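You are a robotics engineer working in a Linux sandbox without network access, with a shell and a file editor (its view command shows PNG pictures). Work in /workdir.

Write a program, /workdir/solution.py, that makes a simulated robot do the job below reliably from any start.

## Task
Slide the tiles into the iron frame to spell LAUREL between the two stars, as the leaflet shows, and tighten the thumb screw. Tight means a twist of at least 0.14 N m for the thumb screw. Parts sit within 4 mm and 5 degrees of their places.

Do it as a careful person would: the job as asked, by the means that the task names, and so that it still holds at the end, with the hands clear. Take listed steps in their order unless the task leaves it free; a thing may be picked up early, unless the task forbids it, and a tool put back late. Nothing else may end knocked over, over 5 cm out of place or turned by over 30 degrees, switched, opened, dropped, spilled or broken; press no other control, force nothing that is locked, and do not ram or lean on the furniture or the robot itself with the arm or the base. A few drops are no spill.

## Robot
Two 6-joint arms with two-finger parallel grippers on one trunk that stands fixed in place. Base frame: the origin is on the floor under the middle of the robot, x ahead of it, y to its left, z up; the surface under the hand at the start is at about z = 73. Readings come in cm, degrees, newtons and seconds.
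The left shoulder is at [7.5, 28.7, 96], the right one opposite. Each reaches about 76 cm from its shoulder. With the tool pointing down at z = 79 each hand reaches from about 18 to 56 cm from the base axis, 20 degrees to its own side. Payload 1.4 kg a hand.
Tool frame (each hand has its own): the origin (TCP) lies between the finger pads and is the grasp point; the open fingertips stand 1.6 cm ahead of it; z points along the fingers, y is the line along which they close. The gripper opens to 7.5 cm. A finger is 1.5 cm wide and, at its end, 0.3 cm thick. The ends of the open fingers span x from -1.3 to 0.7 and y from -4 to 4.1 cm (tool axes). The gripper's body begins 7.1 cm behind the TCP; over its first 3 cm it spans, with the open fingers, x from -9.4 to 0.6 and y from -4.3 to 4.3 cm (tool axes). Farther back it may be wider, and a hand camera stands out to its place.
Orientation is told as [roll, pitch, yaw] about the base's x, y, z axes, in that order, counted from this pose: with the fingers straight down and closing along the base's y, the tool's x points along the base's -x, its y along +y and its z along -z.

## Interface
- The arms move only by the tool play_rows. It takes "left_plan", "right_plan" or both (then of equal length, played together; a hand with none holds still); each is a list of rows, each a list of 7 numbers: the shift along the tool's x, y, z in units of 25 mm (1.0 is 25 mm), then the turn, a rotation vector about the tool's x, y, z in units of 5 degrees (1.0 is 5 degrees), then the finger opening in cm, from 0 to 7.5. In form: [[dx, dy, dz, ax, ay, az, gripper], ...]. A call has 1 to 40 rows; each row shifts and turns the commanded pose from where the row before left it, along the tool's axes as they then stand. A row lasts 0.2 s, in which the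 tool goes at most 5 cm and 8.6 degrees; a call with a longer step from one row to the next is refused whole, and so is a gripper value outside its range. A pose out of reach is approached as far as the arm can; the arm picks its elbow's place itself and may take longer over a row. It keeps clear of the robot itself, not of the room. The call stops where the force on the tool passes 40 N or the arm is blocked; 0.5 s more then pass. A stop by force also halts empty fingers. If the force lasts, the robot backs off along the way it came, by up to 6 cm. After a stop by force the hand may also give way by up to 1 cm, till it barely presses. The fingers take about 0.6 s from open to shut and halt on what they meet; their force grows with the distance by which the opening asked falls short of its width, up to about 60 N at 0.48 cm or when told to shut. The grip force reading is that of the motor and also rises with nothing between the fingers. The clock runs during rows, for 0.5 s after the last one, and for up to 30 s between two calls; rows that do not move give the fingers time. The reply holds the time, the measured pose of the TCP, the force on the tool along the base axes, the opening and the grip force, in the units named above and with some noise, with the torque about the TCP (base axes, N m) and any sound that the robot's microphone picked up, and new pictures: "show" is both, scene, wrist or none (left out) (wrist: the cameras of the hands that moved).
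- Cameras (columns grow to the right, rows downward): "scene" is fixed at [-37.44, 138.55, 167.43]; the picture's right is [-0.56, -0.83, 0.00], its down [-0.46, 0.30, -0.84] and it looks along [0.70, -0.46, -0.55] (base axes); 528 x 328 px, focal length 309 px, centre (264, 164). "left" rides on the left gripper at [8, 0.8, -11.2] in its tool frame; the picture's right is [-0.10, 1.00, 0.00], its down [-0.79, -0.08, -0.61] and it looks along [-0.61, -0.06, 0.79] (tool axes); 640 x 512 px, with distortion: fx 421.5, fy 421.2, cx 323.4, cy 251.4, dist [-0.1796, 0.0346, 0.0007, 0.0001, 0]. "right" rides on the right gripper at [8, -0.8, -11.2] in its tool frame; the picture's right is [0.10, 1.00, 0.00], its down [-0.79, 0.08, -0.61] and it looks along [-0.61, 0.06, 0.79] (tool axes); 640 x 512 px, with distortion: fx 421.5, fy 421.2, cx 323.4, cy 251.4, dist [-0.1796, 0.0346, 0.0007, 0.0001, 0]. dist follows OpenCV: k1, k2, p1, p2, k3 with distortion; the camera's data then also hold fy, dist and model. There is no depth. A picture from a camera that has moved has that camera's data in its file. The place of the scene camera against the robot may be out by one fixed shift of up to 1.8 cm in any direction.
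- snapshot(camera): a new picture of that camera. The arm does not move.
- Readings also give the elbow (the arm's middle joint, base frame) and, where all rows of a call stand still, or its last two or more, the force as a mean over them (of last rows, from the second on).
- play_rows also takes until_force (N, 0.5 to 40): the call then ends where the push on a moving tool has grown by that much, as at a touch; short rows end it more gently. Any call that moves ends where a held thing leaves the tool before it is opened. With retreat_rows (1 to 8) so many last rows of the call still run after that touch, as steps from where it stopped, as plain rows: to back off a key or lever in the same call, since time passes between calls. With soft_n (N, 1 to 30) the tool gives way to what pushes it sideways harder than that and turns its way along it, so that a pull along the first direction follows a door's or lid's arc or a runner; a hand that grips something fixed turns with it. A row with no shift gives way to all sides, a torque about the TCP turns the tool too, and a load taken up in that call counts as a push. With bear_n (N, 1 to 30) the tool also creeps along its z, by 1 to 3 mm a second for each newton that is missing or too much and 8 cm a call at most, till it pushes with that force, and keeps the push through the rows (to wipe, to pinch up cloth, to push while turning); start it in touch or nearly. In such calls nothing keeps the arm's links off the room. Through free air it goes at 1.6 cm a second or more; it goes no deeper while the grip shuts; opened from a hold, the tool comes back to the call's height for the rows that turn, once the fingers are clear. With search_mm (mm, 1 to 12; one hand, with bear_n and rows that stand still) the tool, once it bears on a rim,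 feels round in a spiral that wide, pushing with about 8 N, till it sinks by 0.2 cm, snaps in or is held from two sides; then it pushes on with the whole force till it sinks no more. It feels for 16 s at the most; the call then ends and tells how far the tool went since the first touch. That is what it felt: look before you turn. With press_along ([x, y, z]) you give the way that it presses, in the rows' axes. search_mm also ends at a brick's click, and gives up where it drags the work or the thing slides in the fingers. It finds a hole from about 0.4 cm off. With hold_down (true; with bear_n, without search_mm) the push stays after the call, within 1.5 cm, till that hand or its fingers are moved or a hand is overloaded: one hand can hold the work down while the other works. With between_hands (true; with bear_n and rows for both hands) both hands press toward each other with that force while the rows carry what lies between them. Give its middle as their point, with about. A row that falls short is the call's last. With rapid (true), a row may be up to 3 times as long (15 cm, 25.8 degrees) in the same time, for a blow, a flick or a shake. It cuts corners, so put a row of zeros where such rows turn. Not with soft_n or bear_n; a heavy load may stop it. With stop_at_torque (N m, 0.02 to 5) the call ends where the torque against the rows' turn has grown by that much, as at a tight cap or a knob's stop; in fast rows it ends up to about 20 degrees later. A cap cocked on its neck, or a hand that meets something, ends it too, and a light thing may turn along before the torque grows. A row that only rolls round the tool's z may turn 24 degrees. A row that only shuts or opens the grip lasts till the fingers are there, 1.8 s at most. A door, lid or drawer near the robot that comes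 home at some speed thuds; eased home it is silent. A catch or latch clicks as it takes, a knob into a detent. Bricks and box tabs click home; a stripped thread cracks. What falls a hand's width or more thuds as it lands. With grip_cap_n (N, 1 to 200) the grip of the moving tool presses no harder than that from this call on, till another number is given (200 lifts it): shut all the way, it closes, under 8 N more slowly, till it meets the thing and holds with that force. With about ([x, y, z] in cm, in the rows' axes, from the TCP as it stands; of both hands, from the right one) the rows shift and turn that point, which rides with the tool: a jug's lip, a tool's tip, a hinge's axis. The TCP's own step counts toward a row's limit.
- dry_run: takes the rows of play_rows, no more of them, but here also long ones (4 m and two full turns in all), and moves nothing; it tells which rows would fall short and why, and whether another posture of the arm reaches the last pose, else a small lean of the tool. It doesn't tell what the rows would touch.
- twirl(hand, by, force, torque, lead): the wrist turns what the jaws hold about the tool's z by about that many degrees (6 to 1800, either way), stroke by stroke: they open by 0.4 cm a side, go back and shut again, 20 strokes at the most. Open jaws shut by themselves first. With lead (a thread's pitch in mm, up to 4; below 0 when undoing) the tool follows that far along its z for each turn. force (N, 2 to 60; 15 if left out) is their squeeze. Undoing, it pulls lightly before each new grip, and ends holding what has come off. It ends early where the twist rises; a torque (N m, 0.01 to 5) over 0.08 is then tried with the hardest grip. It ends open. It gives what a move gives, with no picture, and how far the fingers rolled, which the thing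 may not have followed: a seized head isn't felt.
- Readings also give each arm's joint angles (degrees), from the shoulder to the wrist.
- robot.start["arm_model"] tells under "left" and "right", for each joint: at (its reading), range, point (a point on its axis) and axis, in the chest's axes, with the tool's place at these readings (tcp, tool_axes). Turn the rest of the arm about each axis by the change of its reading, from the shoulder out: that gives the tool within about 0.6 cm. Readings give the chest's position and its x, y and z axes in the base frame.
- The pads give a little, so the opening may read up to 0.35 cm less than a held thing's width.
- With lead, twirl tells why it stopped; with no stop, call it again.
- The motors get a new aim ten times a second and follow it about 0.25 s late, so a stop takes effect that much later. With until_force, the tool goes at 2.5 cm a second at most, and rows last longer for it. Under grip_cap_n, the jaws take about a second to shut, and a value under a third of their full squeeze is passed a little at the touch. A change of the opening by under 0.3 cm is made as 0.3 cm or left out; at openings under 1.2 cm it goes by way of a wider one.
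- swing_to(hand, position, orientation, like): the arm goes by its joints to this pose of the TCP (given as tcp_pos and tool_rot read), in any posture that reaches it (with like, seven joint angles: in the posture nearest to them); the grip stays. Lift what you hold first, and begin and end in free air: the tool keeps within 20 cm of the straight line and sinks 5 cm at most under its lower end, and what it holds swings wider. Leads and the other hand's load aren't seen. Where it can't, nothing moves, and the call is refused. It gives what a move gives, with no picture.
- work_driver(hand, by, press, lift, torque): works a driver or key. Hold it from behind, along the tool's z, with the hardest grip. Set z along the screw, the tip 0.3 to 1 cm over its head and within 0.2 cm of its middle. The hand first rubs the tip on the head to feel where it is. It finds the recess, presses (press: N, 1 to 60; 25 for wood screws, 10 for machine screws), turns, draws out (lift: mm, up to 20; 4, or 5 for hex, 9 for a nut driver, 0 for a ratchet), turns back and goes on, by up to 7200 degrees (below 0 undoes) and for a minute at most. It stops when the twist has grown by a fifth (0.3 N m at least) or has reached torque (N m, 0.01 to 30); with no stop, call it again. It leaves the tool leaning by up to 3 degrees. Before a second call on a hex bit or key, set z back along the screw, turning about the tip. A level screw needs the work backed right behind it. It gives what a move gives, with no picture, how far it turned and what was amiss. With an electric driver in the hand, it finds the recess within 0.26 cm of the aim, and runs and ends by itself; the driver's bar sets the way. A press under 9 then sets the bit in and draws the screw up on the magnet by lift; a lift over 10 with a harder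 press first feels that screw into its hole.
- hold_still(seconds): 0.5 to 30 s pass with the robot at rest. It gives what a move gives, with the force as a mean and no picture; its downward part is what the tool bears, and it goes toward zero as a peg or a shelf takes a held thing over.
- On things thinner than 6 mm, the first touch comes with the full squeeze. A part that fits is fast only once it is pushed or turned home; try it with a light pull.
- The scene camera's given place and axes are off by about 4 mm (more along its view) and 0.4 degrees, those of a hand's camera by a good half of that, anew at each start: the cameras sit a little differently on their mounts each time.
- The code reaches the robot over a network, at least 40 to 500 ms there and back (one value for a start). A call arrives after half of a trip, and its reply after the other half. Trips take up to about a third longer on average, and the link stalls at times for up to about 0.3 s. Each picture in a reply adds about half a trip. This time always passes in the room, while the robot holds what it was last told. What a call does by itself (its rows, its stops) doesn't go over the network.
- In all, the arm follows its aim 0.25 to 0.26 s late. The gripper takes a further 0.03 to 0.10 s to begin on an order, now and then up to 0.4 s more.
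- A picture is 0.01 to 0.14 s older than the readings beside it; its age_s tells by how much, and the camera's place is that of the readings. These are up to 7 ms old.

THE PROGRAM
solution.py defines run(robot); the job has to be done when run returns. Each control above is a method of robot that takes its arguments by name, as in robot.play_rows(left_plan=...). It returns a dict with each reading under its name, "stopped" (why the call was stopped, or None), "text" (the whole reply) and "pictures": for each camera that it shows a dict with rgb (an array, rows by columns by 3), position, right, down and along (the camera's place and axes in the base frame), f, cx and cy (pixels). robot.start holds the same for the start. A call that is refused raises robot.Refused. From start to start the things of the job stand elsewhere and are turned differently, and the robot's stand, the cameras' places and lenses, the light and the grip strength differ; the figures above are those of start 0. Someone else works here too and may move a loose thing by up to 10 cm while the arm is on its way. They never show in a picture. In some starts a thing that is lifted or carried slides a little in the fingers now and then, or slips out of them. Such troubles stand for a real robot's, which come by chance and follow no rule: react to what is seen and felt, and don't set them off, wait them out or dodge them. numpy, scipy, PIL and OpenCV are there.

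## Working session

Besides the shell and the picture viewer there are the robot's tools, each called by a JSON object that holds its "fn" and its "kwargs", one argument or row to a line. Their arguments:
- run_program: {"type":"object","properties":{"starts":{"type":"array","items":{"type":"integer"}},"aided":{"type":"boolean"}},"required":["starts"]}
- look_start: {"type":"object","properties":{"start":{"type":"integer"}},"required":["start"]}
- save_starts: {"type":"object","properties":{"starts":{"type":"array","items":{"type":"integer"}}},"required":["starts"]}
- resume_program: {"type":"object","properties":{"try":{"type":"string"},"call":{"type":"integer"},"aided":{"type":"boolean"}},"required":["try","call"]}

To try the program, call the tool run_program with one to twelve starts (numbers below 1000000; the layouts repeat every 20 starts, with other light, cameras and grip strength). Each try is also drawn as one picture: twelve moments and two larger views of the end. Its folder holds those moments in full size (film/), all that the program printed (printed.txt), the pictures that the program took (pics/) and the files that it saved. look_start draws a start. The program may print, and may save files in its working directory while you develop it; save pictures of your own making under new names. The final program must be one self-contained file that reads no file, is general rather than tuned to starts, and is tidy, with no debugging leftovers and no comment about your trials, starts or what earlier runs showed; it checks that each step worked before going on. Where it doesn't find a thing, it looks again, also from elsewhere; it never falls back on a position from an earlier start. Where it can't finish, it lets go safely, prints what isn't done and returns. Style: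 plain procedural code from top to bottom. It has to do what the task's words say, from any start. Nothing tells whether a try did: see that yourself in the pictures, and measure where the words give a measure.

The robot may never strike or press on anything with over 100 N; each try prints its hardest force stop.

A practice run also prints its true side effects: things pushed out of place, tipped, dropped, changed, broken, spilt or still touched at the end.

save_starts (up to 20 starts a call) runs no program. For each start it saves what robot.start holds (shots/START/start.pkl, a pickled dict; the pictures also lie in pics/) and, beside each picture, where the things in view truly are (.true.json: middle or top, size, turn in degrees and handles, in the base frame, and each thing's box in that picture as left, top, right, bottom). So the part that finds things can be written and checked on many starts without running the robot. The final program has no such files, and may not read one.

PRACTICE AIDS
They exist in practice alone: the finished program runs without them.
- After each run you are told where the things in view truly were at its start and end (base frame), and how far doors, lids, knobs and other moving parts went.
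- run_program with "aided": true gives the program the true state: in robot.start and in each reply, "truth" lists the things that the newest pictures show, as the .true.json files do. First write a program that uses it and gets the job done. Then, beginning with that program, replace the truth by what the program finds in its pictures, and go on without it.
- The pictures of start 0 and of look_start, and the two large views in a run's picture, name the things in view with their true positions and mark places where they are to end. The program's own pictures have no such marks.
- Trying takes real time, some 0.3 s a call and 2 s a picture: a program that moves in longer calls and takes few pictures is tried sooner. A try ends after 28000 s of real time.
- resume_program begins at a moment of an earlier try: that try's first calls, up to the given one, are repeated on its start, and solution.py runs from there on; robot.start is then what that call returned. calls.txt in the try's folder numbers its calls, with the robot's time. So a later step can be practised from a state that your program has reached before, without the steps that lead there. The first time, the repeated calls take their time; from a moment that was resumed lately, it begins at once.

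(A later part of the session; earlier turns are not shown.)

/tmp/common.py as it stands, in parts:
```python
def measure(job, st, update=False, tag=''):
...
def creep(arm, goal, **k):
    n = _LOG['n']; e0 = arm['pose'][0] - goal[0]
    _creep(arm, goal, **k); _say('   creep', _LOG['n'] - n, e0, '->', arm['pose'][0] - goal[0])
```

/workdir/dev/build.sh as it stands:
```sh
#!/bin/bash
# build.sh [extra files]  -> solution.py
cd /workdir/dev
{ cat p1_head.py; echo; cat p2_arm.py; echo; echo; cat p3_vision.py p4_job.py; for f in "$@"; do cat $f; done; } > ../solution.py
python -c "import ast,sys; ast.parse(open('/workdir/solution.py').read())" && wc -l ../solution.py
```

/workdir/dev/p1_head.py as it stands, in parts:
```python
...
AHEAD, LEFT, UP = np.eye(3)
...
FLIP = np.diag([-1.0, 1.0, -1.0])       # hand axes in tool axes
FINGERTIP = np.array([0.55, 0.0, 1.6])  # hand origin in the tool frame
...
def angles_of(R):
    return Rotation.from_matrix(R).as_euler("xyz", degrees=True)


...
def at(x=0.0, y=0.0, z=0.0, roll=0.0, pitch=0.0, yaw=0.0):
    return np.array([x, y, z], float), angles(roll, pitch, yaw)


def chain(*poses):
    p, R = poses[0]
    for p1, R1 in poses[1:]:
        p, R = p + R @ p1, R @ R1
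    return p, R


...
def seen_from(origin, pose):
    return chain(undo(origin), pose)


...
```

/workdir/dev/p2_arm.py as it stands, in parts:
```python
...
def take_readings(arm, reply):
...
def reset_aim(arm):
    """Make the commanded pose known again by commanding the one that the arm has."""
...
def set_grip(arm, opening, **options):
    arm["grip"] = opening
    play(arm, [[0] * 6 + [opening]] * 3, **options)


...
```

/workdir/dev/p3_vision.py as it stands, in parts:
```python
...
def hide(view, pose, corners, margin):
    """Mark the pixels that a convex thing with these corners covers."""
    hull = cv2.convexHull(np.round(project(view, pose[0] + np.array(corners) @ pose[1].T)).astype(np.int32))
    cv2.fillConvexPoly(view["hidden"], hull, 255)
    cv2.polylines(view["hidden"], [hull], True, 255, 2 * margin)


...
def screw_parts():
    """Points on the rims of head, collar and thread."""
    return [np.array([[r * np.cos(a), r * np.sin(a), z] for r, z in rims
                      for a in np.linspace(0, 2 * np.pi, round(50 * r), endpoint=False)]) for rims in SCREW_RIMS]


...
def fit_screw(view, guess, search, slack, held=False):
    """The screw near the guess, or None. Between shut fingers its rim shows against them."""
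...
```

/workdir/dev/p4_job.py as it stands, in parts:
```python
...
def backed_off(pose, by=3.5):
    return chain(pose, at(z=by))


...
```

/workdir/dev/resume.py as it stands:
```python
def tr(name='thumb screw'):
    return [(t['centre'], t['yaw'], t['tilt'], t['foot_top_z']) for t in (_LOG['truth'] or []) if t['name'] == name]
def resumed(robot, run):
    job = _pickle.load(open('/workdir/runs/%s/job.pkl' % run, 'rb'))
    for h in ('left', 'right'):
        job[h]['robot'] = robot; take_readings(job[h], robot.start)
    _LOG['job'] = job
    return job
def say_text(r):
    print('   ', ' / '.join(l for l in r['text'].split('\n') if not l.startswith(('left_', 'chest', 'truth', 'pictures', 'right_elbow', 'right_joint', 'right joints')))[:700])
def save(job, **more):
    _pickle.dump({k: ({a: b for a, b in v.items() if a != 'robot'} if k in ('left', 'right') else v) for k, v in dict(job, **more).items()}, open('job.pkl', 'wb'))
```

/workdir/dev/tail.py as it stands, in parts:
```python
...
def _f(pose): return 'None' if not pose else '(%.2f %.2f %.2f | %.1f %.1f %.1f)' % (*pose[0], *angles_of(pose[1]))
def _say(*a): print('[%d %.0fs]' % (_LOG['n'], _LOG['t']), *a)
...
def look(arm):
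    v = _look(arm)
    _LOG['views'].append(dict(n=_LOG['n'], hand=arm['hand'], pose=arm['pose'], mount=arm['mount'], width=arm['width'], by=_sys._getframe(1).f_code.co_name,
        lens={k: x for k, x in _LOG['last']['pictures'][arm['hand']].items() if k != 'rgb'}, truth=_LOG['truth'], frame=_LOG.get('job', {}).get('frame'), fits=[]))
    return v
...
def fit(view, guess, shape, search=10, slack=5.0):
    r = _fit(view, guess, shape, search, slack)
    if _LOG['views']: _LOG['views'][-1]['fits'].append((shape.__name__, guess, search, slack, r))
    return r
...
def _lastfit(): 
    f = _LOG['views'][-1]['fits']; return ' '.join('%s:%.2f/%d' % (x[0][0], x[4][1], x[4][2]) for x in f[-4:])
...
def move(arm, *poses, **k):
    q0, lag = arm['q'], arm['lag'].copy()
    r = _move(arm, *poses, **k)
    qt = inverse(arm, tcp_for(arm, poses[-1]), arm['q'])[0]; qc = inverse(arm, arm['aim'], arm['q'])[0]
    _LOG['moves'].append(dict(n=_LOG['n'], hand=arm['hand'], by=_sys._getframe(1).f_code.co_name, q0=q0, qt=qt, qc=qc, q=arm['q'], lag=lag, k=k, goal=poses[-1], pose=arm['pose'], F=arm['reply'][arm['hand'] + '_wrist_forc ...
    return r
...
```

```bash
cd /workdir; cat runs/022_start12/printed.txt; tail -1 runs/022_start12/calls.txt
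```

```text
[2 484s] screw (64.43 -24.31 75.08 | -0.3 2.2 10.0) hand-in-screw (-2.46 0.04 3.84 | 0.2 -37.5 -0.5) w 5.0 s:0.80/72 [([64.4, -24.0, 76.1], -90.0, 0, [74.9, 77.3])]
[4 487s] screw (64.49 -24.13 75.03 | -0.5 1.6 10.0) hand-in-screw (-0.34 -0.24 1.11 | 0.4 -36.5 -0.2) w 5.0 s:0.69/65 [([64.4, -24.0, 76.1], -90.0, 0, [74.9, 77.3])]
[5 488s]    creep 1 [-0.07 -0.25 -0.03] -> [-0.03 -0.06  0.04]
[6 488s] screw (64.44 -23.96 75.04 | -0.6 1.5 10.0) hand-in-screw (-0.24 -0.24 1.17 | 0.7 -36.5 -0.5) w 5.0 s:0.65/62 [([64.4, -24.0, 76.1], -90.0, 0, [74.9, 77.3])]
[7 489s]    creep 1 [ 0.03 -0.23  0.03] -> [ 0.07 -0.06 -0.04]
[8 489s] screw (64.44 -23.91 75.03 | -0.3 1.6 10.0) hand-in-screw (-0.18 -0.12 1.12 | 0.4 -36.8 -0.4) w 5.0 s:0.73/69 [([64.4, -24.0, 76.1], -90.0, 0, [74.9, 77.3])]
[11 492s] screw (64.14 -24.09 77.38 | 0.9 2.2 9.9) hand-in-screw (-0.26 -0.04 0.98 | -1.0 -36.4 0.5) w 2.67 s:0.82/77 [([64.0, -24.1, 78.3], -89.0, 2, [77.0, 79.6])]
[13 498s]  screw in hole (-0.18 -0.41 1.85 | 0.4 0.3 39.5) held (-0.36 0.06 -0.94 | 1.3 36.1 0.1) hole [-0.06 -2.55 -0.7 ] hand [ 46.52 -13.36  77.8 ] F [-1.7, -0.2, 0.3] [0.0, 0.03, 0.0] s:0.73/69 t:0.90/80 [([46.8, -13.5, 78.1], -62.0, 1, [76.9, 79.4])]
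[15 499s]  screw in hole (-0.22 -0.18 0.75 | 0.4 0.8 39.8) held (-0.34 0.07 -0.96 | 1.5 35.9 0.1) hole [-0.06 -2.58 -0.7 ] hand [ 46.52 -13.2   76.73] F [-2.1, -1.3, -0.1] [0.01, 0.05, 0.0] s:0.72/67 t:0.92/61 [([46.8, -13.3, 77.0], -62.0, 1, [75.8, 78.3])]
[26 508s]    creep 10 [-0.06 -0.09  0.39] -> [-0.15  0.02 -0.14]
[27 508s]  screw in hole (-0.11 -0.02 0.33 | -0.2 0.4 40.2) held (-0.34 0.06 -0.97 | 1.2 36.1 0.1) hole False hand [ 46.58 -13.01  76.29] F [1.1, 0.3, 1.3] [0.01, 0.02, 0.01] s:0.73/68 t:0.88/56 [([46.9, -13.1, 76.6], -61.0, 1, [75.4, 77.9])]
[37 517s]    creep 10 [-0.11 -0.01  0.03] -> [-0.08  0.06 -0.05]
[38 517s]  screw in hole (0.12 0.32 0.12 | -1.4 -2.4 40.0) held (-0.27 0.00 -1.08 | -0.5 33.7 0.1) hole False hand [ 46.61 -12.94  76.21] F [-1.0, -0.9, 0.2] [-0.01, 0.01, -0.02] s:0.67/62 t:0.97/61 [([46.9, -12.9, 76.5], -63.0, 5, [75.1, 77.8])]
[46 523s]    creep 8 [ 0.08  0.31 -0.08] -> [-0.03 -0.03 -0.01]
[47 523s]  screw in hole (-0.20 -0.07 0.23 | 0.4 0.7 40.0) held (-0.32 0.01 -1.03 | -0.1 34.2 0.1) hole False hand [ 46.5  -13.28  76.28] F [-0.5, 0.1, -0.8] [0.0, -0.06, 0.02] s:0.76/71 t:0.97/60 [([46.8, -13.2, 76.5], -62.0, 2, [75.2, 77.8])]
[57 532s]    creep 10 [-0.19 -0.06  0.33] -> [0.15 0.07 0.17]
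[58 532s] DOWN screw in hole (0.41 0.09 0.05 | -0.4 -0.8 40.0) held (-0.23 0.01 -1.13 | -0.5 33.5 0.1) hole False hand [ 46.83 -13.14  76.12] F [-1.9, -0.6, 0.6] [-0.03, -0.1, 0.01] s:0.75/68 t:0.97/63 [([47.2, -13.2, 76.4], -62.0, 3, [75.1, 77.7])]
[64 538s]    creep 4 [-0.1   0.    0.24] -> [ 0.   -0.02 -0.01]
[65 538s]  screw in hole (-0.18 0.02 0.41 | -0.1 4.8 40.8) held (-0.41 0.01 -1.13 | -0.6 38.2 0.0) hole False hand [ 46.43 -13.23  76.51] F [-2.4, 0.0, -0.7] [0.0, 0.01, 0.0] s:0.64/61 t:1.00/64 [([46.7, -13.2, 76.7], -60.0, 3, [75.4, 78.0])]
[73 544s]    creep 8 [-0.1   0.08  0.14] -> [ 0.04 -0.01 -0.01]
[74 544s]  screw in hole (-0.05 -0.11 0.16 | -0.2 0.2 39.8) held (-0.48 -0.01 -1.05 | -0.7 38.5 0.0) hole False hand [ 46.57 -13.32  76.36] F [-0.5, -0.2, -1.5] [-0.04, 0.01, -0.03] s:0.59/57 t:0.89/58 [([46.8, -13.4, 76.5], -62.0, 2, [75.2, 77.7])]
[78 548s]    creep 4 [-0.06 -0.1  -0.02] -> [-0.01  0.01 -0.03]
[79 548s]  screw in hole (0.01 0.01 0.12 | -0.3 -2.2 40.0) held (-0.51 -0.01 -1.04 | -0.7 36.3 0.0) hole False hand [ 46.61 -13.21  76.35] F [-1.0, 0.3, -1.0] [0.02, -0.02, -0.01] s:0.67/63 t:0.91/58 [([46.9, -13.2, 76.4], -60.0, 5, [75.0, 77.7])]
[89 556s]    creep 10 [-0.03 -0.01  0.21] -> [0.15 0.09 0.17]
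[90 556s] DOWN screw in hole (0.36 0.05 0.10 | 0.6 -0.8 39.7) held (-0.41 0.01 -1.16 | -0.1 35.7 0.0) hole False hand [ 46.79 -13.1   76.31] F [-0.7, -1.2, 1.4] [-0.02, 0.03, 0.07] s:0.70/64 t:0.97/65 [([47.2, -13.2, 76.4], -60.0, 3, [75.1, 77.7])]
[102 567s]    creep 10 [ 0.05 -0.08  0.17] -> [-0.03 -0.03 -0.03]
[103 567s]  screw in hole (-0.14 0.17 0.45 | -0.1 -0.0 40.3) held (-0.40 0.00 -1.18 | -0.4 35.6 0.0) hole False hand [ 46.41 -13.15  76.63] F [0.4, 0.0, 0.5] [-0.04, -0.01, 0.0] s:0.74/69 t:0.98/63 [([46.7, -13.0, 76.8], -59.0, 2, [75.5, 78.0])]
[113 576s]    creep 10 [-0.14  0.17  0.15] -> [-0.05 -0.09 -0.03]
[114 576s]  screw in hole (-0.05 -0.18 0.16 | -0.2 -0.1 39.9) held (-0.40 -0.00 -1.19 | -0.6 35.3 0.0) hole False hand [ 46.49 -13.41  76.45] F [-0.4, -0.2, -2.8] [0.0, -0.01, -0.02] s:0.84/79 t:1.00/63 [([46.8, -13.4, 76.5], -60.0, 2, [75.2, 77.7])]
[122 582s]    creep 8 [-0.06 -0.17 -0.02] -> [-0.01  0.03 -0.  ]
[123 582s]  screw in hole (0.30 0.22 0.17 | 0.5 -8.8 40.1) held (-0.15 0.02 -1.36 | 0.1 26.6 0.2) hole False hand [ 46.55 -13.2   76.47] F [2.5, 0.9, -1.2] [-0.02, -0.01, -0.02] s:0.75/64 t:0.95/61 [([47.0, -13.1, 76.5], -59.0, 11, [75.0, 78.0])]
[126 585s]    creep 3 [0.17 0.08 0.19] -> [ 0.01  0.03 -0.03]
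[127 585s] DOWN screw in hole (0.13 0.15 -0.17 | 0.4 1.7 40.1) held (-0.12 0.05 -1.48 | 0.8 28.4 0.2) hole False hand [ 46.4  -13.25  76.26] F [2.5, 0.1, -1.6] [0.0, 0.19, 0.03] s:0.81/70 t:0.97/71 [([46.8, -13.2, 76.2], -60.0, 0, [75.0, 77.5])]
[127 585s] END
408 585.3 s snapshot
```

```bash
cd /workdir/dev && cat > /tmp/x.py <<'E'
def experiment(robot):
    job = resumed(robot, '022_start12'); st = job['st']; arm = job['right']
    measure(job, st)
    down = [float(v) for v in FLIP @ arm['pose'][1].T @ -UP]
    tip = FLIP @ st['held'][0] + FINGERTIP
    for k in range(8):
        rows = [[0, 0, 0, *(np.array(down) * 0.75), 0]] * 4 + [[0] * 7]
        r = robot.play_rows(right_plan=[[float(v) for v in row] for row in rows], about=[float(v) for v in tip], bear_n=4, press_along=down, hold_down=True)
        take_readings(arm, r); say_text(r)
        measure(job, st, tag='turn %d' % (15 * k + 15))
    reset_aim(arm)
    set_grip(arm, 4.2)
    measure(job, st, tag='open')
    save(job, st=st)
E
./build.sh tail.py resume.py /tmp/common.py /tmp/x.py
```

```text
1136 ../solution.py
```

{"fn": "resume_program", "kwargs": {
  "try": "022_start12",
  "call": 408,
  "aided": true
}}

```text
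start 12: the program ran to its end; ended at 603 s after 20 calls; force stops 0; side effects: none; picture: runs/023_start12/film.png
truly, at the start (base frame, cm): star tile middle [56.1, 22.5, 75.6], turned -88.0 degrees; letter l tile middle [45.4, -20.5, 75.6], turned -93.0 degrees; letter a tile middle [56.1, -27.5, 75.6], turned -89.0 degrees; letter u tile middle [45.4, 29.5, 75.6], turned 88.0 degrees; letter r tile middle [56.1, -20.5, 75.6], turned -92.0 degrees; letter e tile middle [45.4, -27.5, 75.6], turned -87.0 degrees; letter l tile middle [56.1, 29.5, 75.6], turned 91.0 degrees; star tile middle [45.4, 22.5, 75.6], turned -91.0 degrees; thumb screw middle [64.4, -24.0, 76.1], turned -90.0 degrees
truly, at the end (base frame, cm): star tile middle [46.8, -10.6, 75.5], turned -90.0 degrees; letter l tile middle [46.9, 10.4, 75.5], turned -90.0 degrees; letter a tile middle [46.8, 6.9, 75.5], turned -90.0 degrees; letter u tile middle [46.8, 3.4, 75.5], turned -90.0 degrees; letter r tile middle [46.8, -0.1, 75.5], turned -90.0 degrees; letter e tile middle [46.9, -3.6, 75.5], turned -90.0 degrees; letter l tile middle [46.8, -7.1, 75.5], turned -90.0 degrees; star tile middle [46.9, 13.9, 75.5], turned -90.0 degrees; thumb screw middle [46.8, -13.2, 76.2], turned -178.0 degrees; iron frame middle [46.8, 0.9, 75.3], turned -90.0 degrees; tile work board middle [55.4, 1.0, 74.2], turned -90.0 degrees; house sign leaflet middle [82.9, -37.5, 86.3], turned -90.0 degrees
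8
[9 593s] turn 60 screw in hole (0.04 0.06 -0.09 | 0.0 0.9 -19.2) held (-0.16 0.02 -1.40 | -0.1 28.3 0.2) hole False hand [ 46.46 -12.77  76.44] F [-3.7, -1.7, 3.7] [0.04, 0.01, 0.06] s:0.76/66 t:0.97/94 [([46.8, -13.2, 76.2], -119.0, 0, [75.0, 77.4])]
    t: 594.5 / right_tcp_pos: [46.4, -12.38, 78.02] / right_tool_rot: [1.9, -26.3, -37.7] / right_wrist_force: [-1.4, -1.3, 4.8] / right_still pressing with: 4 / right_torque: [0.0, 0.02, 0.02] / right_width: 2.65 / right_grip_force: 50.7
[11 594s] turn 75 screw in hole (-0.04 0.14 -0.04 | 0.6 1.3 -34.7) held (-0.21 0.03 -1.32 | 0.5 28.4 0.2) hole False hand [ 46.57 -12.71  76.52] F [-1.4, -1.3, 4.8] [0.0, 0.02, 0.02] s:0.87/76 t:0.98/101 [([46.8, -13.2, 76.2], -134.0, 0, [75.0, 77.4])]
    t: 596.3 / right_tcp_pos: [46.52, -12.29, 77.97] / right_tool_rot: [1.7, -26.1, -52.6] / right_wrist_force: [-2.9, -2.7, 3.0] / right_still pressing with: 4 / right_torque: [0.01, -0.01, 0.04] / right_width: 2.65 / right_grip_force: 51.4
[13 596s] turn 90 screw in hole (0.10 0.04 -0.11 | 0.8 -0.1 -49.8) held (-0.11 0.03 -1.43 | 0.6 27.2 0.1) hole False hand [ 46.65 -12.67  76.54] F [-2.9, -2.7, 3.0] [0.01, -0.01, 0.04] s:0.72/62 t:0.91/102 [([46.8, -13.2, 76.2], -149.0, 0, [75.0, 77.4])]
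    t: 598.1 / right_tcp_pos: [46.66, -12.26, 77.94] / right_tool_rot: [1.3, -25.9, -67.6] / right_wrist_force: [-4.0, -3.8, 3.0] / right_still pressing with: 4 / right_torque: [0.2, -0.32, 0.03] / right_width: 2.65 / right_grip_force: 50.8
[15 598s] turn 105 screw in hole (0.10 0.04 -0.12 | 0.8 0.7 -65.1) held (-0.15 0.03 -1.39 | 0.6 28.0 0.2) hole False hand [ 46.74 -12.67  76.57] F [-4.0, -3.8, 3.0] [0.2, -0.32, 0.03] s:0.74/64 t:0.91/110 [([46.8, -13.2, 76.2], -164.0, 0, [75.0, 77.4])]
    t: 600.0 / right_tcp_pos: [46.8, -12.29, 77.89] / right_tool_rot: [0.9, -26.2, -81.7] / right_wrist_force: [-3.9, -2.7, 3.2] / right_still pressing with: 4 / right_torque: [-0.01, -0.21, 0.04] / right_width: 2.67 / right_grip_force: 50.8
[17 600s] turn 120 screw in hole (0.06 0.17 -0.06 | 0.7 1.8 -79.3) held (-0.27 0.02 -1.22 | 0.5 29.7 0.2) hole False hand [ 46.82 -12.73  76.57] F [-3.9, -2.7, 3.2] [-0.01, -0.21, 0.04] s:0.81/71 t:0.86/108 [([46.8, -13.2, 76.2], -178.0, 0, [75.0, 77.4])]
[20 602s] open screw in hole (0.08 0.10 -0.09 | 0.9 1.5 -79.4) held (-0.14 -0.05 -1.17 | 0.5 29.6 0.2) hole False hand [ 46.83 -12.83  76.54] F [1.5, 0.9, 1.3] [0.01, 0.03, -0.02] s:0.70/63 t:0.88/106 [([46.8, -13.2, 76.2], -178.0, 0, [75.0, 77.4])]
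[20 602s] END
```

```bash
cd /workdir; head -c 3500 runs/023_start12/printed.txt; tail -1 runs/023_start12/calls.txt
```

```text
[1 0s]  screw in hole (0.16 0.20 -0.19 | 0.8 1.4 40.1) held (-0.07 0.07 -1.54 | 1.2 28.1 0.2) hole False hand [ 46.43 -13.3   76.26] F [3.1, 0.6, -1.1] [-0.02, 0.17, -0.03] s:0.76/65 t:0.97/72 [([46.8, -13.2, 76.2], -60.0, 0, [75.0, 77.5])]
    t: 587.2 / right_tcp_pos: [46.21, -13.0, 78.14] / right_tool_rot: [1.5, -27.6, 22.8] / right_wrist_force: [0.1, -0.6, 3.6] / right_still pressing with: 4 / right_torque: [-0.15, 0.02, 0.03] / right_width: 2.65 / right_grip_force: 51.1
[3 587s] turn 15 screw in hole (0.13 0.08 -0.13 | -0.2 0.8 26.1) held (-0.11 0.02 -1.46 | -0.0 27.5 0.1) hole False hand [ 46.39 -13.1   76.27] F [0.1, -0.6, 3.6] [-0.15, 0.02, 0.03] s:0.86/74 t:0.99/72 [([46.8, -13.2, 76.2], -74.0, 0, [75.0, 77.4])]
    t: 589.0 / right_tcp_pos: [46.16, -12.82, 78.09] / right_tool_rot: [1.7, -27.9, 7.4] / right_wrist_force: [-2.1, -1.8, 3.3] / right_still pressing with: 4 / right_torque: [0.02, 0.11, 0.03] / right_width: 2.65 / right_grip_force: 50.7
[5 589s] turn 30 screw in hole (0.20 0.09 -0.15 | 0.1 -0.0 10.7) held (-0.06 0.04 -1.54 | 0.3 27.4 0.1) hole False hand [ 46.38 -12.97  76.31] F [-2.1, -1.8, 3.3] [0.02, 0.11, 0.03] s:0.80/69 t:0.96/71 [([46.8, -13.2, 76.2], -89.0, 0, [75.0, 77.4])]
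    t: 590.8 / right_tcp_pos: [46.2, -12.68, 78.07] / right_tool_rot: [1.9, -27.3, -7.6] / right_wrist_force: [-1.6, -1.3, 5.3] / right_still pressing with: 4 / right_torque: [0.1, 0.06, 0.03] / right_width: 2.65 / right_grip_force: 51.4
[7 591s] turn 45 screw in hole (0.07 0.05 -0.12 | -0.4 1.3 -4.3) held (-0.16 0.01 -1.40 | -0.3 28.6 0.2) hole False hand [ 46.41 -12.89  76.38] F [-1.6, -1.3, 5.3] [0.1, 0.06, 0.03] s:0.79/67 t:0.98/81 [([46.8, -13.2, 76.2], -104.0, 0, [75.0, 77.4])]
    t: 592.6 / right_tcp_pos: [46.25, -12.5, 78.03] / right_tool_rot: [2.1, -27.0, -22.5] / right_wrist_force: [-3.7, -1.7, 3.7] / right_still pressing with: 4 / right_torque: [0.04, 0.01, 0.06] / right_width: 2.65 / right_grip_force: 50.8
[9 593s] turn 60 screw in hole (0.04 0.06 -0.09 | 0.0 0.9 -19.2) held (-0.16 0.02 -1.40 | -0.1 28.3 0.2) hole False hand [ 46.46 -12.77  76.44] F [-3.7, -1.7, 3.7] [0.04, 0.01, 0.06] s:0.76/66 t:0.97/94 [([46.8, -13.2, 76.2], -119.0, 0, [75.0, 77.4])]
    t: 594.5 / right_tcp_pos: [46.4, -12.38, 78.02] / right_tool_rot: [1.9, -26.3, -37.7] / right_wrist_force: [-1.4, -1.3, 4.8] / right_still pressing with: 4 / right_torque: [0.0, 0.02, 0.02] / right_width: 2.65 / right_grip_force: 50.7
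[11 594s] turn 75 screw in hole (-0.04 0.14 -0.04 | 0.6 1.3 -34.7) held (-0.21 0.03 -1.32 | 0.5 28.4 0.2) hole False hand [ 46.57 -12.71  76.52] F [-1.4, -1.3, 4.8] [0.0, 0.02, 0.02] s:0.87/76 t:0.98/101 [([46.8, -13.2, 76.2], -134.0, 0, [75.0, 77.4])]
    t: 596.3 / right_tcp_pos: [46.52, -12.29, 77.97] / right_tool_rot: [1.7, -26.1, -52.6] / right_wrist_force: [-2.9, -2.7, 3.0] / right_still pressing with: 4 / right_torque: [0.01, -0.01, 0.04] / right_width: 2.65 / right_grip_force: 51.4
[13 596s] turn 90 screw in hole (0.10 0.04 -0.11 | 0.8 -0.1 -49.8) held (-0.11 0.03 -1.43 | 0.6 27.2 0.1) hole False hand [ 46.65 -12.67  76.54] F [-2.9, -2.7, 3.0] [0.01, -0.01, 0.04] s:0.72/62 t:0.91/102 [([46.8, -13.2, 76.2], -149.0, 0, [75.0, 77.4])]
    t: 598.1 / right_tcp_pos: [46.66, -12.26, 77.94] / right_tool_rot: [1.3, -25.9, -67.6] / right_wrist_force: [-4.0, -3.8, 3.0] / right_still pressing with: 4 / right_torque: [0.2, -0.32, 0.03] / right_width: 2.65 / right_grip_force: 50.8
[15 598s] turn 105 screw in hole (0.10 0.04 -0.12 | 0.8 0.7 -65.1) he428 602.5 s snapshot
```

```bash
cd /workdir/dev && cat > /tmp/x.py <<'E'
def experiment(robot):
    job = resumed(robot, '023_start12'); st = job['st']; arm = job['right']
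    H = chain(st['star'], st['hole'])
    arm['grip'] = 4.5
    move(arm, backed_off(arm['pose'], 2.5), pace=1.0)
    YAW = -20
    grasp = at(-0.55, 0, 1.5)
    screw = at(*chain(H, at(z=-0.2))[0], yaw=YAW)
    move(arm, backed_off(chain(screw, grasp), 2), pace=2)
    def see(guess, search, tag=''):
        view = look(arm); s = fit_screw(view, guess, search, 1.0, arm['width'] < 3)
        if s:
            for part in screw_parts(): hide(view, s, part, 1)
        t = fit(view, st['star'], tile_shape, 24, 2.0)
        if t[1] > 0.7 and t[2] > 45: st['star'] = at(*t[0][0], yaw=angles_of(t[0][1])[2])
        H = chain(st['star'], st['hole'])
        _say(tag, 'screw in hole', _f(s and seen_from(H, s)), 'hand-in-screw', _f(s and seen_from(s, arm['pose'])), 'w', arm['width'], 'q', arm['q'], _lastfit(), tr())
        return s
    screw = at(*see(screw, 30)[0], yaw=YAW)
    move(arm, chain(screw, grasp), pace=1.0)
    for _ in range(3):
        screw = at(*(see(screw, 12) or screw)[0], yaw=YAW)
        if np.abs(arm["pose"][0] - chain(screw, grasp)[0]).max() < 0.12: break
        creep(arm, chain(screw, grasp), tolerance=0.08)
    save(job, st=st, screw=screw)
    for k in range(5):
        r = robot.twirl(hand='right', by=360, force=20, torque=0.2, lead=1.0); take_readings(arm, r); say_text(r)
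        see(screw, 16, 'twirled')
E
./build.sh tail.py resume.py /tmp/common.py /tmp/x.py
```

```text
1150 ../solution.py
```

{"fn": "resume_program", "kwargs": {
  "try": "023_start12",
  "call": 428,
  "aided": true
}}

```text
start 12: the program ran to its end; ended at 699 s after 35 calls; force stops 0; side effects: none; picture: runs/024_start12/film.png
truly, at the start (base frame, cm): star tile middle [56.1, 22.5, 75.6], turned -88.0 degrees; letter l tile middle [45.4, -20.5, 75.6], turned -93.0 degrees; letter a tile middle [56.1, -27.5, 75.6], turned -89.0 degrees; letter u tile middle [45.4, 29.5, 75.6], turned 88.0 degrees; letter r tile middle [56.1, -20.5, 75.6], turned -92.0 degrees; letter e tile middle [45.4, -27.5, 75.6], turned -87.0 degrees; letter l tile middle [56.1, 29.5, 75.6], turned 91.0 degrees; star tile middle [45.4, 22.5, 75.6], turned -91.0 degrees; thumb screw middle [64.4, -24.0, 76.1], turned -90.0 degrees
truly, at the end (base frame, cm): star tile middle [46.8, -10.6, 75.5], turned -90.0 degrees; letter l tile middle [46.9, 10.4, 75.5], turned -90.0 degrees; letter a tile middle [46.9, 6.9, 75.5], turned -90.0 degrees; letter u tile middle [46.8, 3.4, 75.5], turned -90.0 degrees; letter r tile middle [46.8, -0.1, 75.5], turned -90.0 degrees; letter e tile middle [46.9, -3.6, 75.5], turned -90.0 degrees; letter l tile middle [46.9, -7.1, 75.5], turned -90.0 degrees; star tile middle [46.9, 13.9, 75.5], turned -90.0 degrees; thumb screw middle [46.8, -13.1, 76.1], turned 3.0 degrees; iron frame middle [46.9, 1.0, 75.3], turned -90.0 degrees; tile work board middle [55.4, 1.0, 74.2], turned -90.0 degrees; house sign leaflet middle [82.9, -37.5, 86.3], turned -90.0 degrees
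91.8 / right_tcp_pos: [46.65, -12.92, 78.98] / right_tool_rot: [1.6, -0.2, -19.2] / right_wrist_force: [-2.4, 0.5, 0.3] / right_mean force: [-1.9, -0.9, 0.42] / right_torque: [0.02, -0.01, 0.0] / right_width: 0.0 / right_grip_force: 6.3 / fingers rolled: 0.0 / strokes: 0 / stopped: the jaws are shut, and hold nothing
[29 692s] twirled screw in hole (-0.08 0.10 0.17 | -0.1 0.0 -17.7) hand-in-screw (-0.57 -0.17 2.23 | 0.0 -0.5 0.8) w 0.0 q [18.83 53.67 70.08 55.1  88.87 38.04] s:0.72/60 t:0.92/98 [([46.8, -13.1, 76.1], 3.0, 0, [74.9, 77.4])]
[30 694s] REPLY twirl the jaws are shut, and hold nothing fingers rolled: 0.0 / strokes: 0
    t: 694.2 / right_tcp_pos: [46.66, -12.91, 78.98] / right_tool_rot: [1.6, -0.2, -19.2] / right_wrist_force: [-1.4, -0.4, 1.1] / right_mean force: [-1.82, -0.82, 0.27] / right_torque: [0.03, 0.04, 0.0] / right_width: 0.0 / right_grip_force: 6.3 / fingers rolled: 0.0 / strokes: 0 / stopped: the jaws are shut, and hold nothing
[31 694s] twirled screw in hole (-0.08 0.10 0.15 | -0.1 0.1 -17.6) hand-in-screw (-0.57 -0.17 2.25 | 0.0 -0.6 0.8) w 0.0 q [18.84 53.7  70.02 55.13 88.87 38.05] s:0.70/58 t:0.89/95 [([46.8, -13.1, 76.1], 3.0, 0, [74.9, 77.4])]
[32 696s] REPLY twirl the jaws are shut, and hold nothing fingers rolled: 0.0 / strokes: 0
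    t: 696.5 / right_tcp_pos: [46.66, -12.9, 78.98] / right_tool_rot: [1.6, -0.3, -19.2] / right_wrist_force: [-1.3, -1.2, 0.6] / right_mean force: [-1.9, -0.63, 0.13] / right_torque: [-0.01, -0.02, 0.04] / right_width: 0.0 / right_grip_force: 5.9 / fingers rolled: 0.0 / strokes: 0 / stopped: the jaws are shut, and hold nothing
[33 696s] twirled screw in hole (-0.09 0.10 0.18 | -0.3 0.1 -17.6) hand-in-screw (-0.56 -0.15 2.23 | 0.2 -0.7 0.8) w 0.0 q [18.87 53.62 70.16 55.   88.93 38.08] s:0.70/58 t:0.87/93 [([46.8, -13.1, 76.1], 3.0, 0, [74.9, 77.4])]
[34 699s] REPLY twirl the jaws are shut, and hold nothing fingers rolled: 0.0 / strokes: 0
    t: 698.8 / right_tcp_pos: [46.67, -12.9, 78.97] / right_tool_rot: [1.6, -0.3, -19.2] / right_wrist_force: [-1.6, -1.2, 0.6] / right_mean force: [-1.8, -0.58, 0.38] / right_torque: [0.0, 0.0, 0.02] / right_width: 0.0 / right_grip_force: 6.4 / fingers rolled: 0.0 / strokes: 0 / stopped: the jaws are shut, and hold nothing
[35 699s] twirled screw in hole (-0.08 0.10 0.17 | -0.1 0.1 -17.7) hand-in-screw (-0.57 -0.14 2.25 | -0.0 -0.7 0.8) w 0.0 q [18.86 53.65 70.12 55.   88.93 38.08] s:0.66/55 t:0.89/95 [([46.8, -13.1, 76.1], 3.0, 0, [74.9, 77.4])]
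[35 699s] END
```

```bash
cd /workdir; cat runs/024_start12/printed.txt; tail -25 runs/024_start12/calls.txt
```

```text
[3 608s]  screw in hole (-0.07 0.10 0.22 | -0.1 0.3 -17.5) hand-in-screw (-0.47 0.05 3.52 | 0.1 -0.5 0.2) w 4.46 q [18.44 53.31 67.69 58.1  88.55 38.35] s:0.84/70 t:0.91/84 [([46.8, -13.2, 76.2], -178.0, 0, [75.0, 77.4])]
[5 610s]  screw in hole (-0.07 0.11 0.17 | -0.2 0.4 -17.4) hand-in-screw (-0.29 0.15 1.60 | 0.5 -0.5 0.0) w 4.46 q [18.39 55.22 68.8  54.89 88.31 38.42] s:0.81/67 t:0.92/80 [([46.8, -13.2, 76.2], -178.0, 0, [75.0, 77.4])]
[15 619s]    creep 10 [0.31 0.05 0.1 ] -> [-0.02  0.08 -0.  ]
[16 619s]  screw in hole (-0.06 0.09 0.11 | -0.4 0.6 -17.7) hand-in-screw (-0.42 -0.02 1.53 | 0.5 -0.6 0.4) w 4.46 q [18.65 54.93 69.61 54.64 88.48 38.27] s:0.86/71 t:0.95/80 [([46.8, -13.2, 76.2], -178.0, 0, [75.0, 77.4])]
[24 626s]    creep 8 [ 0.13 -0.06  0.04] -> [0.03 0.03 0.02]
[25 626s]  screw in hole (-0.07 0.09 0.13 | -0.2 0.6 -17.7) hand-in-screw (-0.64 0.00 1.48 | 0.3 -0.6 0.0) w 4.46 q [18.75 54.72 70.06 54.38 88.49 38.77] s:0.88/73 t:0.96/81 [([46.8, -13.2, 76.2], -178.0, 0, [75.0, 77.4])]
[26 690s] REPLY twirl the grip shut on nothing fingers rolled: 181.0 / strokes: 3
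    t: 689.5 / right_tcp_pos: [46.64, -12.92, 78.98] / right_tool_rot: [1.6, -0.2, -19.2] / right_wrist_force: [-1.6, -0.7, 0.1] / right_mean force: [-2.14, -0.88, 0.27] / right_torque: [0.04, -0.01, 0.03] / right_width: 0.0 / right_grip_force: 5.6 / fingers rolled: 181.0 / strokes: 3 / stopped: the grip shut on nothing
[27 690s] twirled screw in hole (-0.09 0.10 0.16 | -0.1 0.0 -17.7) hand-in-screw (-0.57 -0.18 2.25 | 0.1 -0.5 0.8) w 0.0 q [18.83 53.64 70.13 55.08 88.87 38.04] s:0.73/61 t:0.89/95 [([46.8, -13.1, 76.1], 3.0, 0, [74.9, 77.4])]
[28 692s] REPLY twirl the jaws are shut, and hold nothing fingers rolled: 0.0 / strokes: 0
    t: 691.8 / right_tcp_pos: [46.65, -12.92, 78.98] / right_tool_rot: [1.6, -0.2, -19.2] / right_wrist_force: [-2.4, 0.5, 0.3] / right_mean force: [-1.9, -0.9, 0.42] / right_torque: [0.02, -0.01, 0.0] / right_width: 0.0 / right_grip_force: 6.3 / fingers rolled: 0.0 / strokes: 0 / stopped: the jaws are shut, and hold nothing
[29 692s] twirled screw in hole (-0.08 0.10 0.17 | -0.1 0.0 -17.7) hand-in-screw (-0.57 -0.17 2.23 | 0.0 -0.5 0.8) w 0.0 q [18.83 53.67 70.08 55.1  88.87 38.04] s:0.72/60 t:0.92/98 [([46.8, -13.1, 76.1], 3.0, 0, [74.9, 77.4])]
[30 694s] REPLY twirl the jaws are shut, and hold nothing fingers rolled: 0.0 / strokes: 0
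    t: 694.2 / right_tcp_pos: [46.66, -12.91, 78.98] / right_tool_rot: [1.6, -0.2, -19.2] / right_wrist_force: [-1.4, -0.4, 1.1] / right_mean force: [-1.82, -0.82, 0.27] / right_torque: [0.03, 0.04, 0.0] / right_width: 0.0 / right_grip_force: 6.3 / fingers rolled: 0.0 / strokes: 0 / stopped: the jaws are shut, and hold nothing
[31 694s] twirled screw in hole (-0.08 0.10 0.15 | -0.1 0.1 -17.6) hand-in-screw (-0.57 -0.17 2.25 | 0.0 -0.6 0.8) w 0.0 q [18.84 53.7  70.02 55.13 88.87 38.05] s:0.70/58 t:0.89/95 [([46.8, -13.1, 76.1], 3.0, 0, [74.9, 77.4])]
[32 696s] REPLY twirl the jaws are shut, and hold nothing fingers rolled: 0.0 / strokes: 0
    t: 696.5 / right_tcp_pos: [46.66, -12.9, 78.98] / right_tool_rot: [1.6, -0.3, -19.2] / right_wrist_force: [-1.3, -1.2, 0.6] / right_mean force: [-1.9, -0.63, 0.13] / right_torque: [-0.01, -0.02, 0.04] / right_width: 0.0 / right_grip_force: 5.9 / fingers rolled: 0.0 / strokes: 0 / stopped: the jaws are shut, and hold nothing
[33 696s] twirled screw in hole (-0.09 0.10 0.18 | -0.3 0.1 -17.6) hand-in-screw (-0.56 -0.15 2.23 | 0.2 -0.7 0.8) w 0.0 q [18.87 53.62 70.16 55.   88.93 38.08] s:0.70/58 t:0.87/93 [([46.8, -13.1, 76.1], 3.0, 0, [74.9, 77.4])]
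[34 699s] REPLY twirl the jaws are shut, and hold nothing fingers rolled: 0.0 / strokes: 0
    t: 698.8 / right_tcp_pos: [46.67, -12.9, 78.97] / right_tool_rot: [1.6, -0.3, -19.2] / right_wrist_force: [-1.6, -1.2, 0.6] / right_mean force: [-1.8, -0.58, 0.38] / right_torque: [0.0, 0.0, 0.02] / right_width: 0.0 / right_grip_force: 6.4 / fingers rolled: 0.0 / strokes: 0 / stopped: the jaws are shut, and hold nothing
[35 699s] twirled screw in hole (-0.08 0.10 0.17 | -0.1 0.1 -17.7) hand-in-screw (-0.57 -0.14 2.25 | -0.0 -0.7 0.8) w 0.0 q [18.86 53.65 70.12 55.   88.93 38.08] s:0.66/55 t:0.89/95 [([46.8, -13.1, 76.1], 3.0, 0, [74.9, 77.4])]
[35 699s] END
439 615.5 s play_rows
440 616.3 s play_rows
441 617.1 s play_rows
442 617.9 s play_rows
443 618.7 s play_rows
444 618.9 s snapshot
445 619.8 s play_rows
446 620.7 s play_rows
447 621.5 s play_rows
448 622.3 s play_rows
449 623.1 s play_rows
450 623.9 s play_rows
451 624.8 s play_rows
452 625.6 s play_rows
453 625.7 s snapshot
454 689.5 s twirl
455 689.6 s snapshot
456 691.8 s twirl
457 691.9 s snapshot
458 694.2 s twirl
459 694.3 s snapshot
460 696.5 s twirl
461 696.6 s snapshot
462 698.8 s twirl
463 699.0 s snapshot
```

```bash
cd /workdir/dev && cat > /tmp/x.py <<'E'
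def experiment(robot):
    job = resumed(robot, '024_start12'); st = job['st']; arm = job['right']; screw = job['screw']
    print('aim - tcp', arm['aim'][0] - arm['tcp'][0], 'lag', arm['lag'])
    reset_aim(arm)
    def see(guess, search, tag=''):
        view = look(arm); s = fit_screw(view, guess, search, 1.0, arm['width'] < 3)
        if s:
            for part in screw_parts(): hide(view, s, part, 1)
        t = fit(view, st['star'], tile_shape, 24, 2.0)
        if t[1] > 0.7 and t[2] > 45: st['star'] = at(*t[0][0], yaw=angles_of(t[0][1])[2])
        H = chain(st['star'], st['hole'])
        _say(tag, 'screw in hole', _f(s and seen_from(H, s)), 'hand-in-screw', _f(s and seen_from(s, arm['pose'])), 'w', arm['width'], 'q', arm['q'], _lastfit(), tr())
        return s
    see(screw, 16, 'before')
    for k in range(7):
        t = _time.time()
        r = robot.twirl(hand='right', by=240, force=20, torque=0.2, lead=1.0); take_readings(arm, r); say_text(r)
        print('real', _time.time() - t)
        see(screw, 16, 'twirled')
        if arm['width'] < 1: break
E
./build.sh tail.py resume.py /tmp/common.py /tmp/x.py
```

```text
1142 ../solution.py
```

{"fn": "resume_program", "kwargs": {
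  "try": "024_start12",
  "call": 453,
  "aided": true
}}

```text
start 12: the program ran to its end; ended at 1077 s after 16 calls; force stops 0; side effects: none; picture: runs/025_start12/film.png
truly, at the start (base frame, cm): star tile middle [56.1, 22.5, 75.6], turned -88.0 degrees; letter l tile middle [45.4, -20.5, 75.6], turned -93.0 degrees; letter a tile middle [56.1, -27.5, 75.6], turned -89.0 degrees; letter u tile middle [45.4, 29.5, 75.6], turned 88.0 degrees; letter r tile middle [56.1, -20.5, 75.6], turned -92.0 degrees; letter e tile middle [45.4, -27.5, 75.6], turned -87.0 degrees; letter l tile middle [56.1, 29.5, 75.6], turned 91.0 degrees; star tile middle [45.4, 22.5, 75.6], turned -91.0 degrees; thumb screw middle [64.4, -24.0, 76.1], turned -90.0 degrees
truly, at the end (base frame, cm): star tile middle [46.9, -10.7, 75.5], turned -90.0 degrees; letter l tile middle [46.9, 10.5, 75.5], turned -90.0 degrees; letter a tile middle [46.9, 7.0, 75.5], turned -90.0 degrees; letter u tile middle [46.8, 3.5, 75.5], turned -90.0 degrees; letter r tile middle [46.9, 0.0, 75.5], turned -90.0 degrees; letter e tile middle [46.9, -3.5, 75.5], turned -90.0 degrees; letter l tile middle [46.9, -7.0, 75.5], turned -90.0 degrees; star tile middle [46.9, 14.0, 75.5], turned -90.0 degrees; thumb screw middle [46.9, -13.1, 76.0], turned 46.0 degrees; iron frame middle [46.9, 1.0, 75.3], turned -90.0 degrees; tile work board middle [55.4, 1.0, 74.2], turned -90.0 degrees; house sign leaflet middle [82.9, -37.5, 86.3], turned -90.0 degrees
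8.55 100.43] s:0.82/68 t:0.80/95 [([46.9, -13.1, 76.1], 174.0, 0, [74.9, 77.3])]
[9 886s] REPLY twirl None fingers rolled: 111.0 / strokes: 3
    t: 886.2 / right_tcp_pos: [47.22, -13.0, 77.96] / right_tool_rot: [1.5, 1.7, -83.5] / right_wrist_force: [-0.5, -0.1, -0.4] / right_mean force: [0.12, 0.26, 0.25] / right_torque: [0.0, -0.01, -0.01] / right_width: 7.48 / right_grip_force: 0.1 / fingers rolled: 111.0 / strokes: 3
real 69.08278632164001
[10 886s] twirled screw in hole (-0.03 0.34 -0.09 | 0.5 0.4 -17.8) hand-in-screw (-0.10 0.57 1.31 | 1.2 -0.6 -63.5) w 7.48 q [16.3  45.88 87.68 44.67 88.58 99.85] s:0.92/76 t:0.82/97 [([46.9, -13.1, 76.1], 63.0, 0, [74.8, 77.3])]
[11 950s] REPLY twirl None fingers rolled: 57.0 / strokes: 2
    t: 949.9 / right_tcp_pos: [47.11, -12.84, 77.74] / right_tool_rot: [1.9, -1.8, -4.7] / right_wrist_force: [1.6, 1.0, 1.1] / right_mean force: [0.09, 0.17, 0.37] / right_torque: [0.03, -0.01, 0.0] / right_width: 7.51 / right_grip_force: 0.0 / fingers rolled: 57.0 / strokes: 2
real 79.8336923122406
[12 950s] twirled screw in hole (-0.08 0.14 -0.13 | -0.4 0.7 -17.7) hand-in-screw (-0.25 0.05 1.16 | 0.4 -2.5 15.3) w 7.51 q [19.92 55.95 68.46 53.16 89.03 24.62] s:0.84/70 t:0.88/89 [([46.9, -13.1, 76.0], -1.0, 0, [74.8, 77.3])]
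[13 1012s] REPLY twirl None fingers rolled: 175.0 / strokes: 3
    t: 1012.5 / right_tcp_pos: [46.71, -12.7, 78.05] / right_tool_rot: [1.7, 1.1, -71.6] / right_wrist_force: [-1.8, -0.1, -0.3] / right_mean force: [-0.45, -0.34, 0.48] / right_torque: [0.01, 0.02, 0.01] / right_width: 7.51 / right_grip_force: 0.0 / fingers rolled: 175.0 / strokes: 3
real 82.16857481002808
[14 1012s] twirled screw in hole (-0.05 0.32 -0.15 | 0.5 0.5 -18.0) hand-in-screw (-0.61 0.45 1.47 | 1.0 -1.2 -51.6) w 7.51 q [16.88 46.82 85.56 45.94 88.86 88.52] s:0.87/72 t:0.93/104 [([46.9, -13.1, 76.0], -174.0, 0, [74.8, 77.2])]
[15 1077s] REPLY twirl None fingers rolled: 142.0 / strokes: 3
    t: 1076.9 / right_tcp_pos: [47.19, -12.8, 78.49] / right_tool_rot: [1.7, 2.2, -94.2] / right_wrist_force: [-0.2, -0.5, 0.6] / right_mean force: [-0.21, -0.32, 0.53] / right_torque: [0.03, 0.03, 0.03] / right_width: 7.48 / right_grip_force: 0.0 / fingers rolled: 142.0 / strokes: 3
real 74.1207582950592
[16 1077s] twirled screw in hole (-0.01 0.33 -0.17 | 0.5 0.3 -17.9) hand-in-screw (-0.05 0.73 1.93 | 1.8 -0.0 -74.2) w 7.48 q [ 16.85  43.37  91.05  43.2   88.56 111.12] s:0.83/69 t:0.80/94 [([46.9, -13.1, 76.0], 46.0, 0, [74.7, 77.2])]
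[16 1077s] END
```

```bash
cd /workdir; head -c 2500 runs/025_start12/printed.txt; tail -16 runs/025_start12/calls.txt
```

```text
aim - tcp [ 0.07 -0.1  -0.14] lag [[-0.22 -0.69 -0.8  -0.41 -0.28 -0.41]
 [ 0.03  0.76 -0.16  0.22  0.22 -0.01]]
[2 626s] before screw in hole (-0.06 0.08 0.10 | -0.3 0.6 -17.7) hand-in-screw (-0.64 0.02 1.50 | 0.4 -0.8 -0.1) w 4.46 q [18.72 54.63 70.17 54.22 88.48 38.85] s:0.86/71 t:0.95/80 [([46.8, -13.2, 76.2], -178.0, 0, [75.0, 77.4])]
[3 690s] REPLY twirl None fingers rolled: 200.0 / strokes: 3
    t: 689.9 / right_tcp_pos: [47.04, -12.99, 78.41] / right_tool_rot: [0.9, 1.7, -89.5] / right_wrist_force: [0.1, -0.2, -0.1] / right_mean force: [-0.68, -0.42, 0.61] / right_torque: [0.0, 0.04, 0.01] / right_width: 7.48 / right_grip_force: 0.1 / fingers rolled: 200.0 / strokes: 3
real 71.35198020935059
[4 690s] twirled screw in hole (0.07 0.19 0.02 | 0.5 0.2 -18.0) hand-in-screw (-0.18 0.53 1.70 | 0.7 -0.5 -69.5) w 7.48 q [ 16.53  44.52  89.01  45.13  88.62 106.07] s:0.77/64 t:0.82/98 [([46.9, -13.2, 76.1], -18.0, 0, [74.9, 77.4])]
[5 760s] REPLY twirl None fingers rolled: 123.0 / strokes: 3
    t: 760.0 / right_tcp_pos: [45.99, -13.43, 77.73] / right_tool_rot: [-3.3, 2.4, -77.0] / right_wrist_force: [-1.5, -1.0, 3.5] / right_mean force: [-2.0, -1.23, 4.18] / right_torque: [0.01, -0.09, 0.01] / right_width: 7.48 / right_grip_force: 0.1 / fingers rolled: 123.0 / strokes: 3
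real 90.79952430725098
[6 760s] twirled screw in hole (-0.07 0.30 -0.01 | 0.5 0.5 -17.9) hand-in-screw (-1.29 -0.34 1.10 | -3.8 0.2 -57.0) w 7.48 q [15.7  48.77 83.08 51.33 87.45 92.56] s:0.87/72 t:0.82/93 [([46.9, -13.1, 76.1], -138.0, 0, [74.9, 77.3])]
[7 822s] REPLY twirl None fingers rolled: 51.0 / strokes: 2
    t: 822.2 / right_tcp_pos: [47.37, -12.8, 78.15] / right_tool_rot: [1.2, 1.7, -83.9] / right_wrist_force: [0.4, -0.4, -0.6] / right_mean force: [0.13, 0.11, 0.28] / right_torque: [-0.01, 0.03, 0.02] / right_width: 7.48 / right_grip_force: 0.0 / fingers rolled: 51.0 / strokes: 2
real 91.48420715332031
[8 822s] twirled screw in hole (-0.01 0.22 0.02 | 0.7 0.3 -18.0) hand-in-screw (0.00 0.77 1.40 | 0.8 -0.7 -64.0) w 7.48 q [ 16.49  46.24  86.51  45.76  88.55 100.43] s:0.82/68 t:0.80/95 [([46.9, -13.1, 76.1], 174.0, 0, [74.9, 77.3])]
[9 886s] REPLY twirl None fingers rolled: 111.0 / strokes: 3
    t: 886.2 / right_tcp_pos: [47.22, -13.0, 77.96] / right_tool_rot: [1.5, 1.7, -83.5] / right_wrist_force: [-0.5, -0.1, -0.4] / right_mean force: [0.12, 0.26, 0.25] / right_torque: [0.0, -0.01, -0.01] / right_width: 7.48 / right_grip_force: 0.1 / fingers rolled: 111.0 / strokes: 3
real 69.08454 626.5 s swing_to
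455 626.6 s snapshot
456 689.9 s twirl
457 690.0 s snapshot
458 760.0 s twirl
459 760.1 s snapshot
460 822.2 s twirl
461 822.3 s snapshot
462 886.2 s twirl
463 886.3 s snapshot
464 949.9 s twirl
465 950.0 s snapshot
466 1012.5 s twirl
467 1012.6 s snapshot
468 1076.9 s twirl
469 1077.0 s snapshot
```

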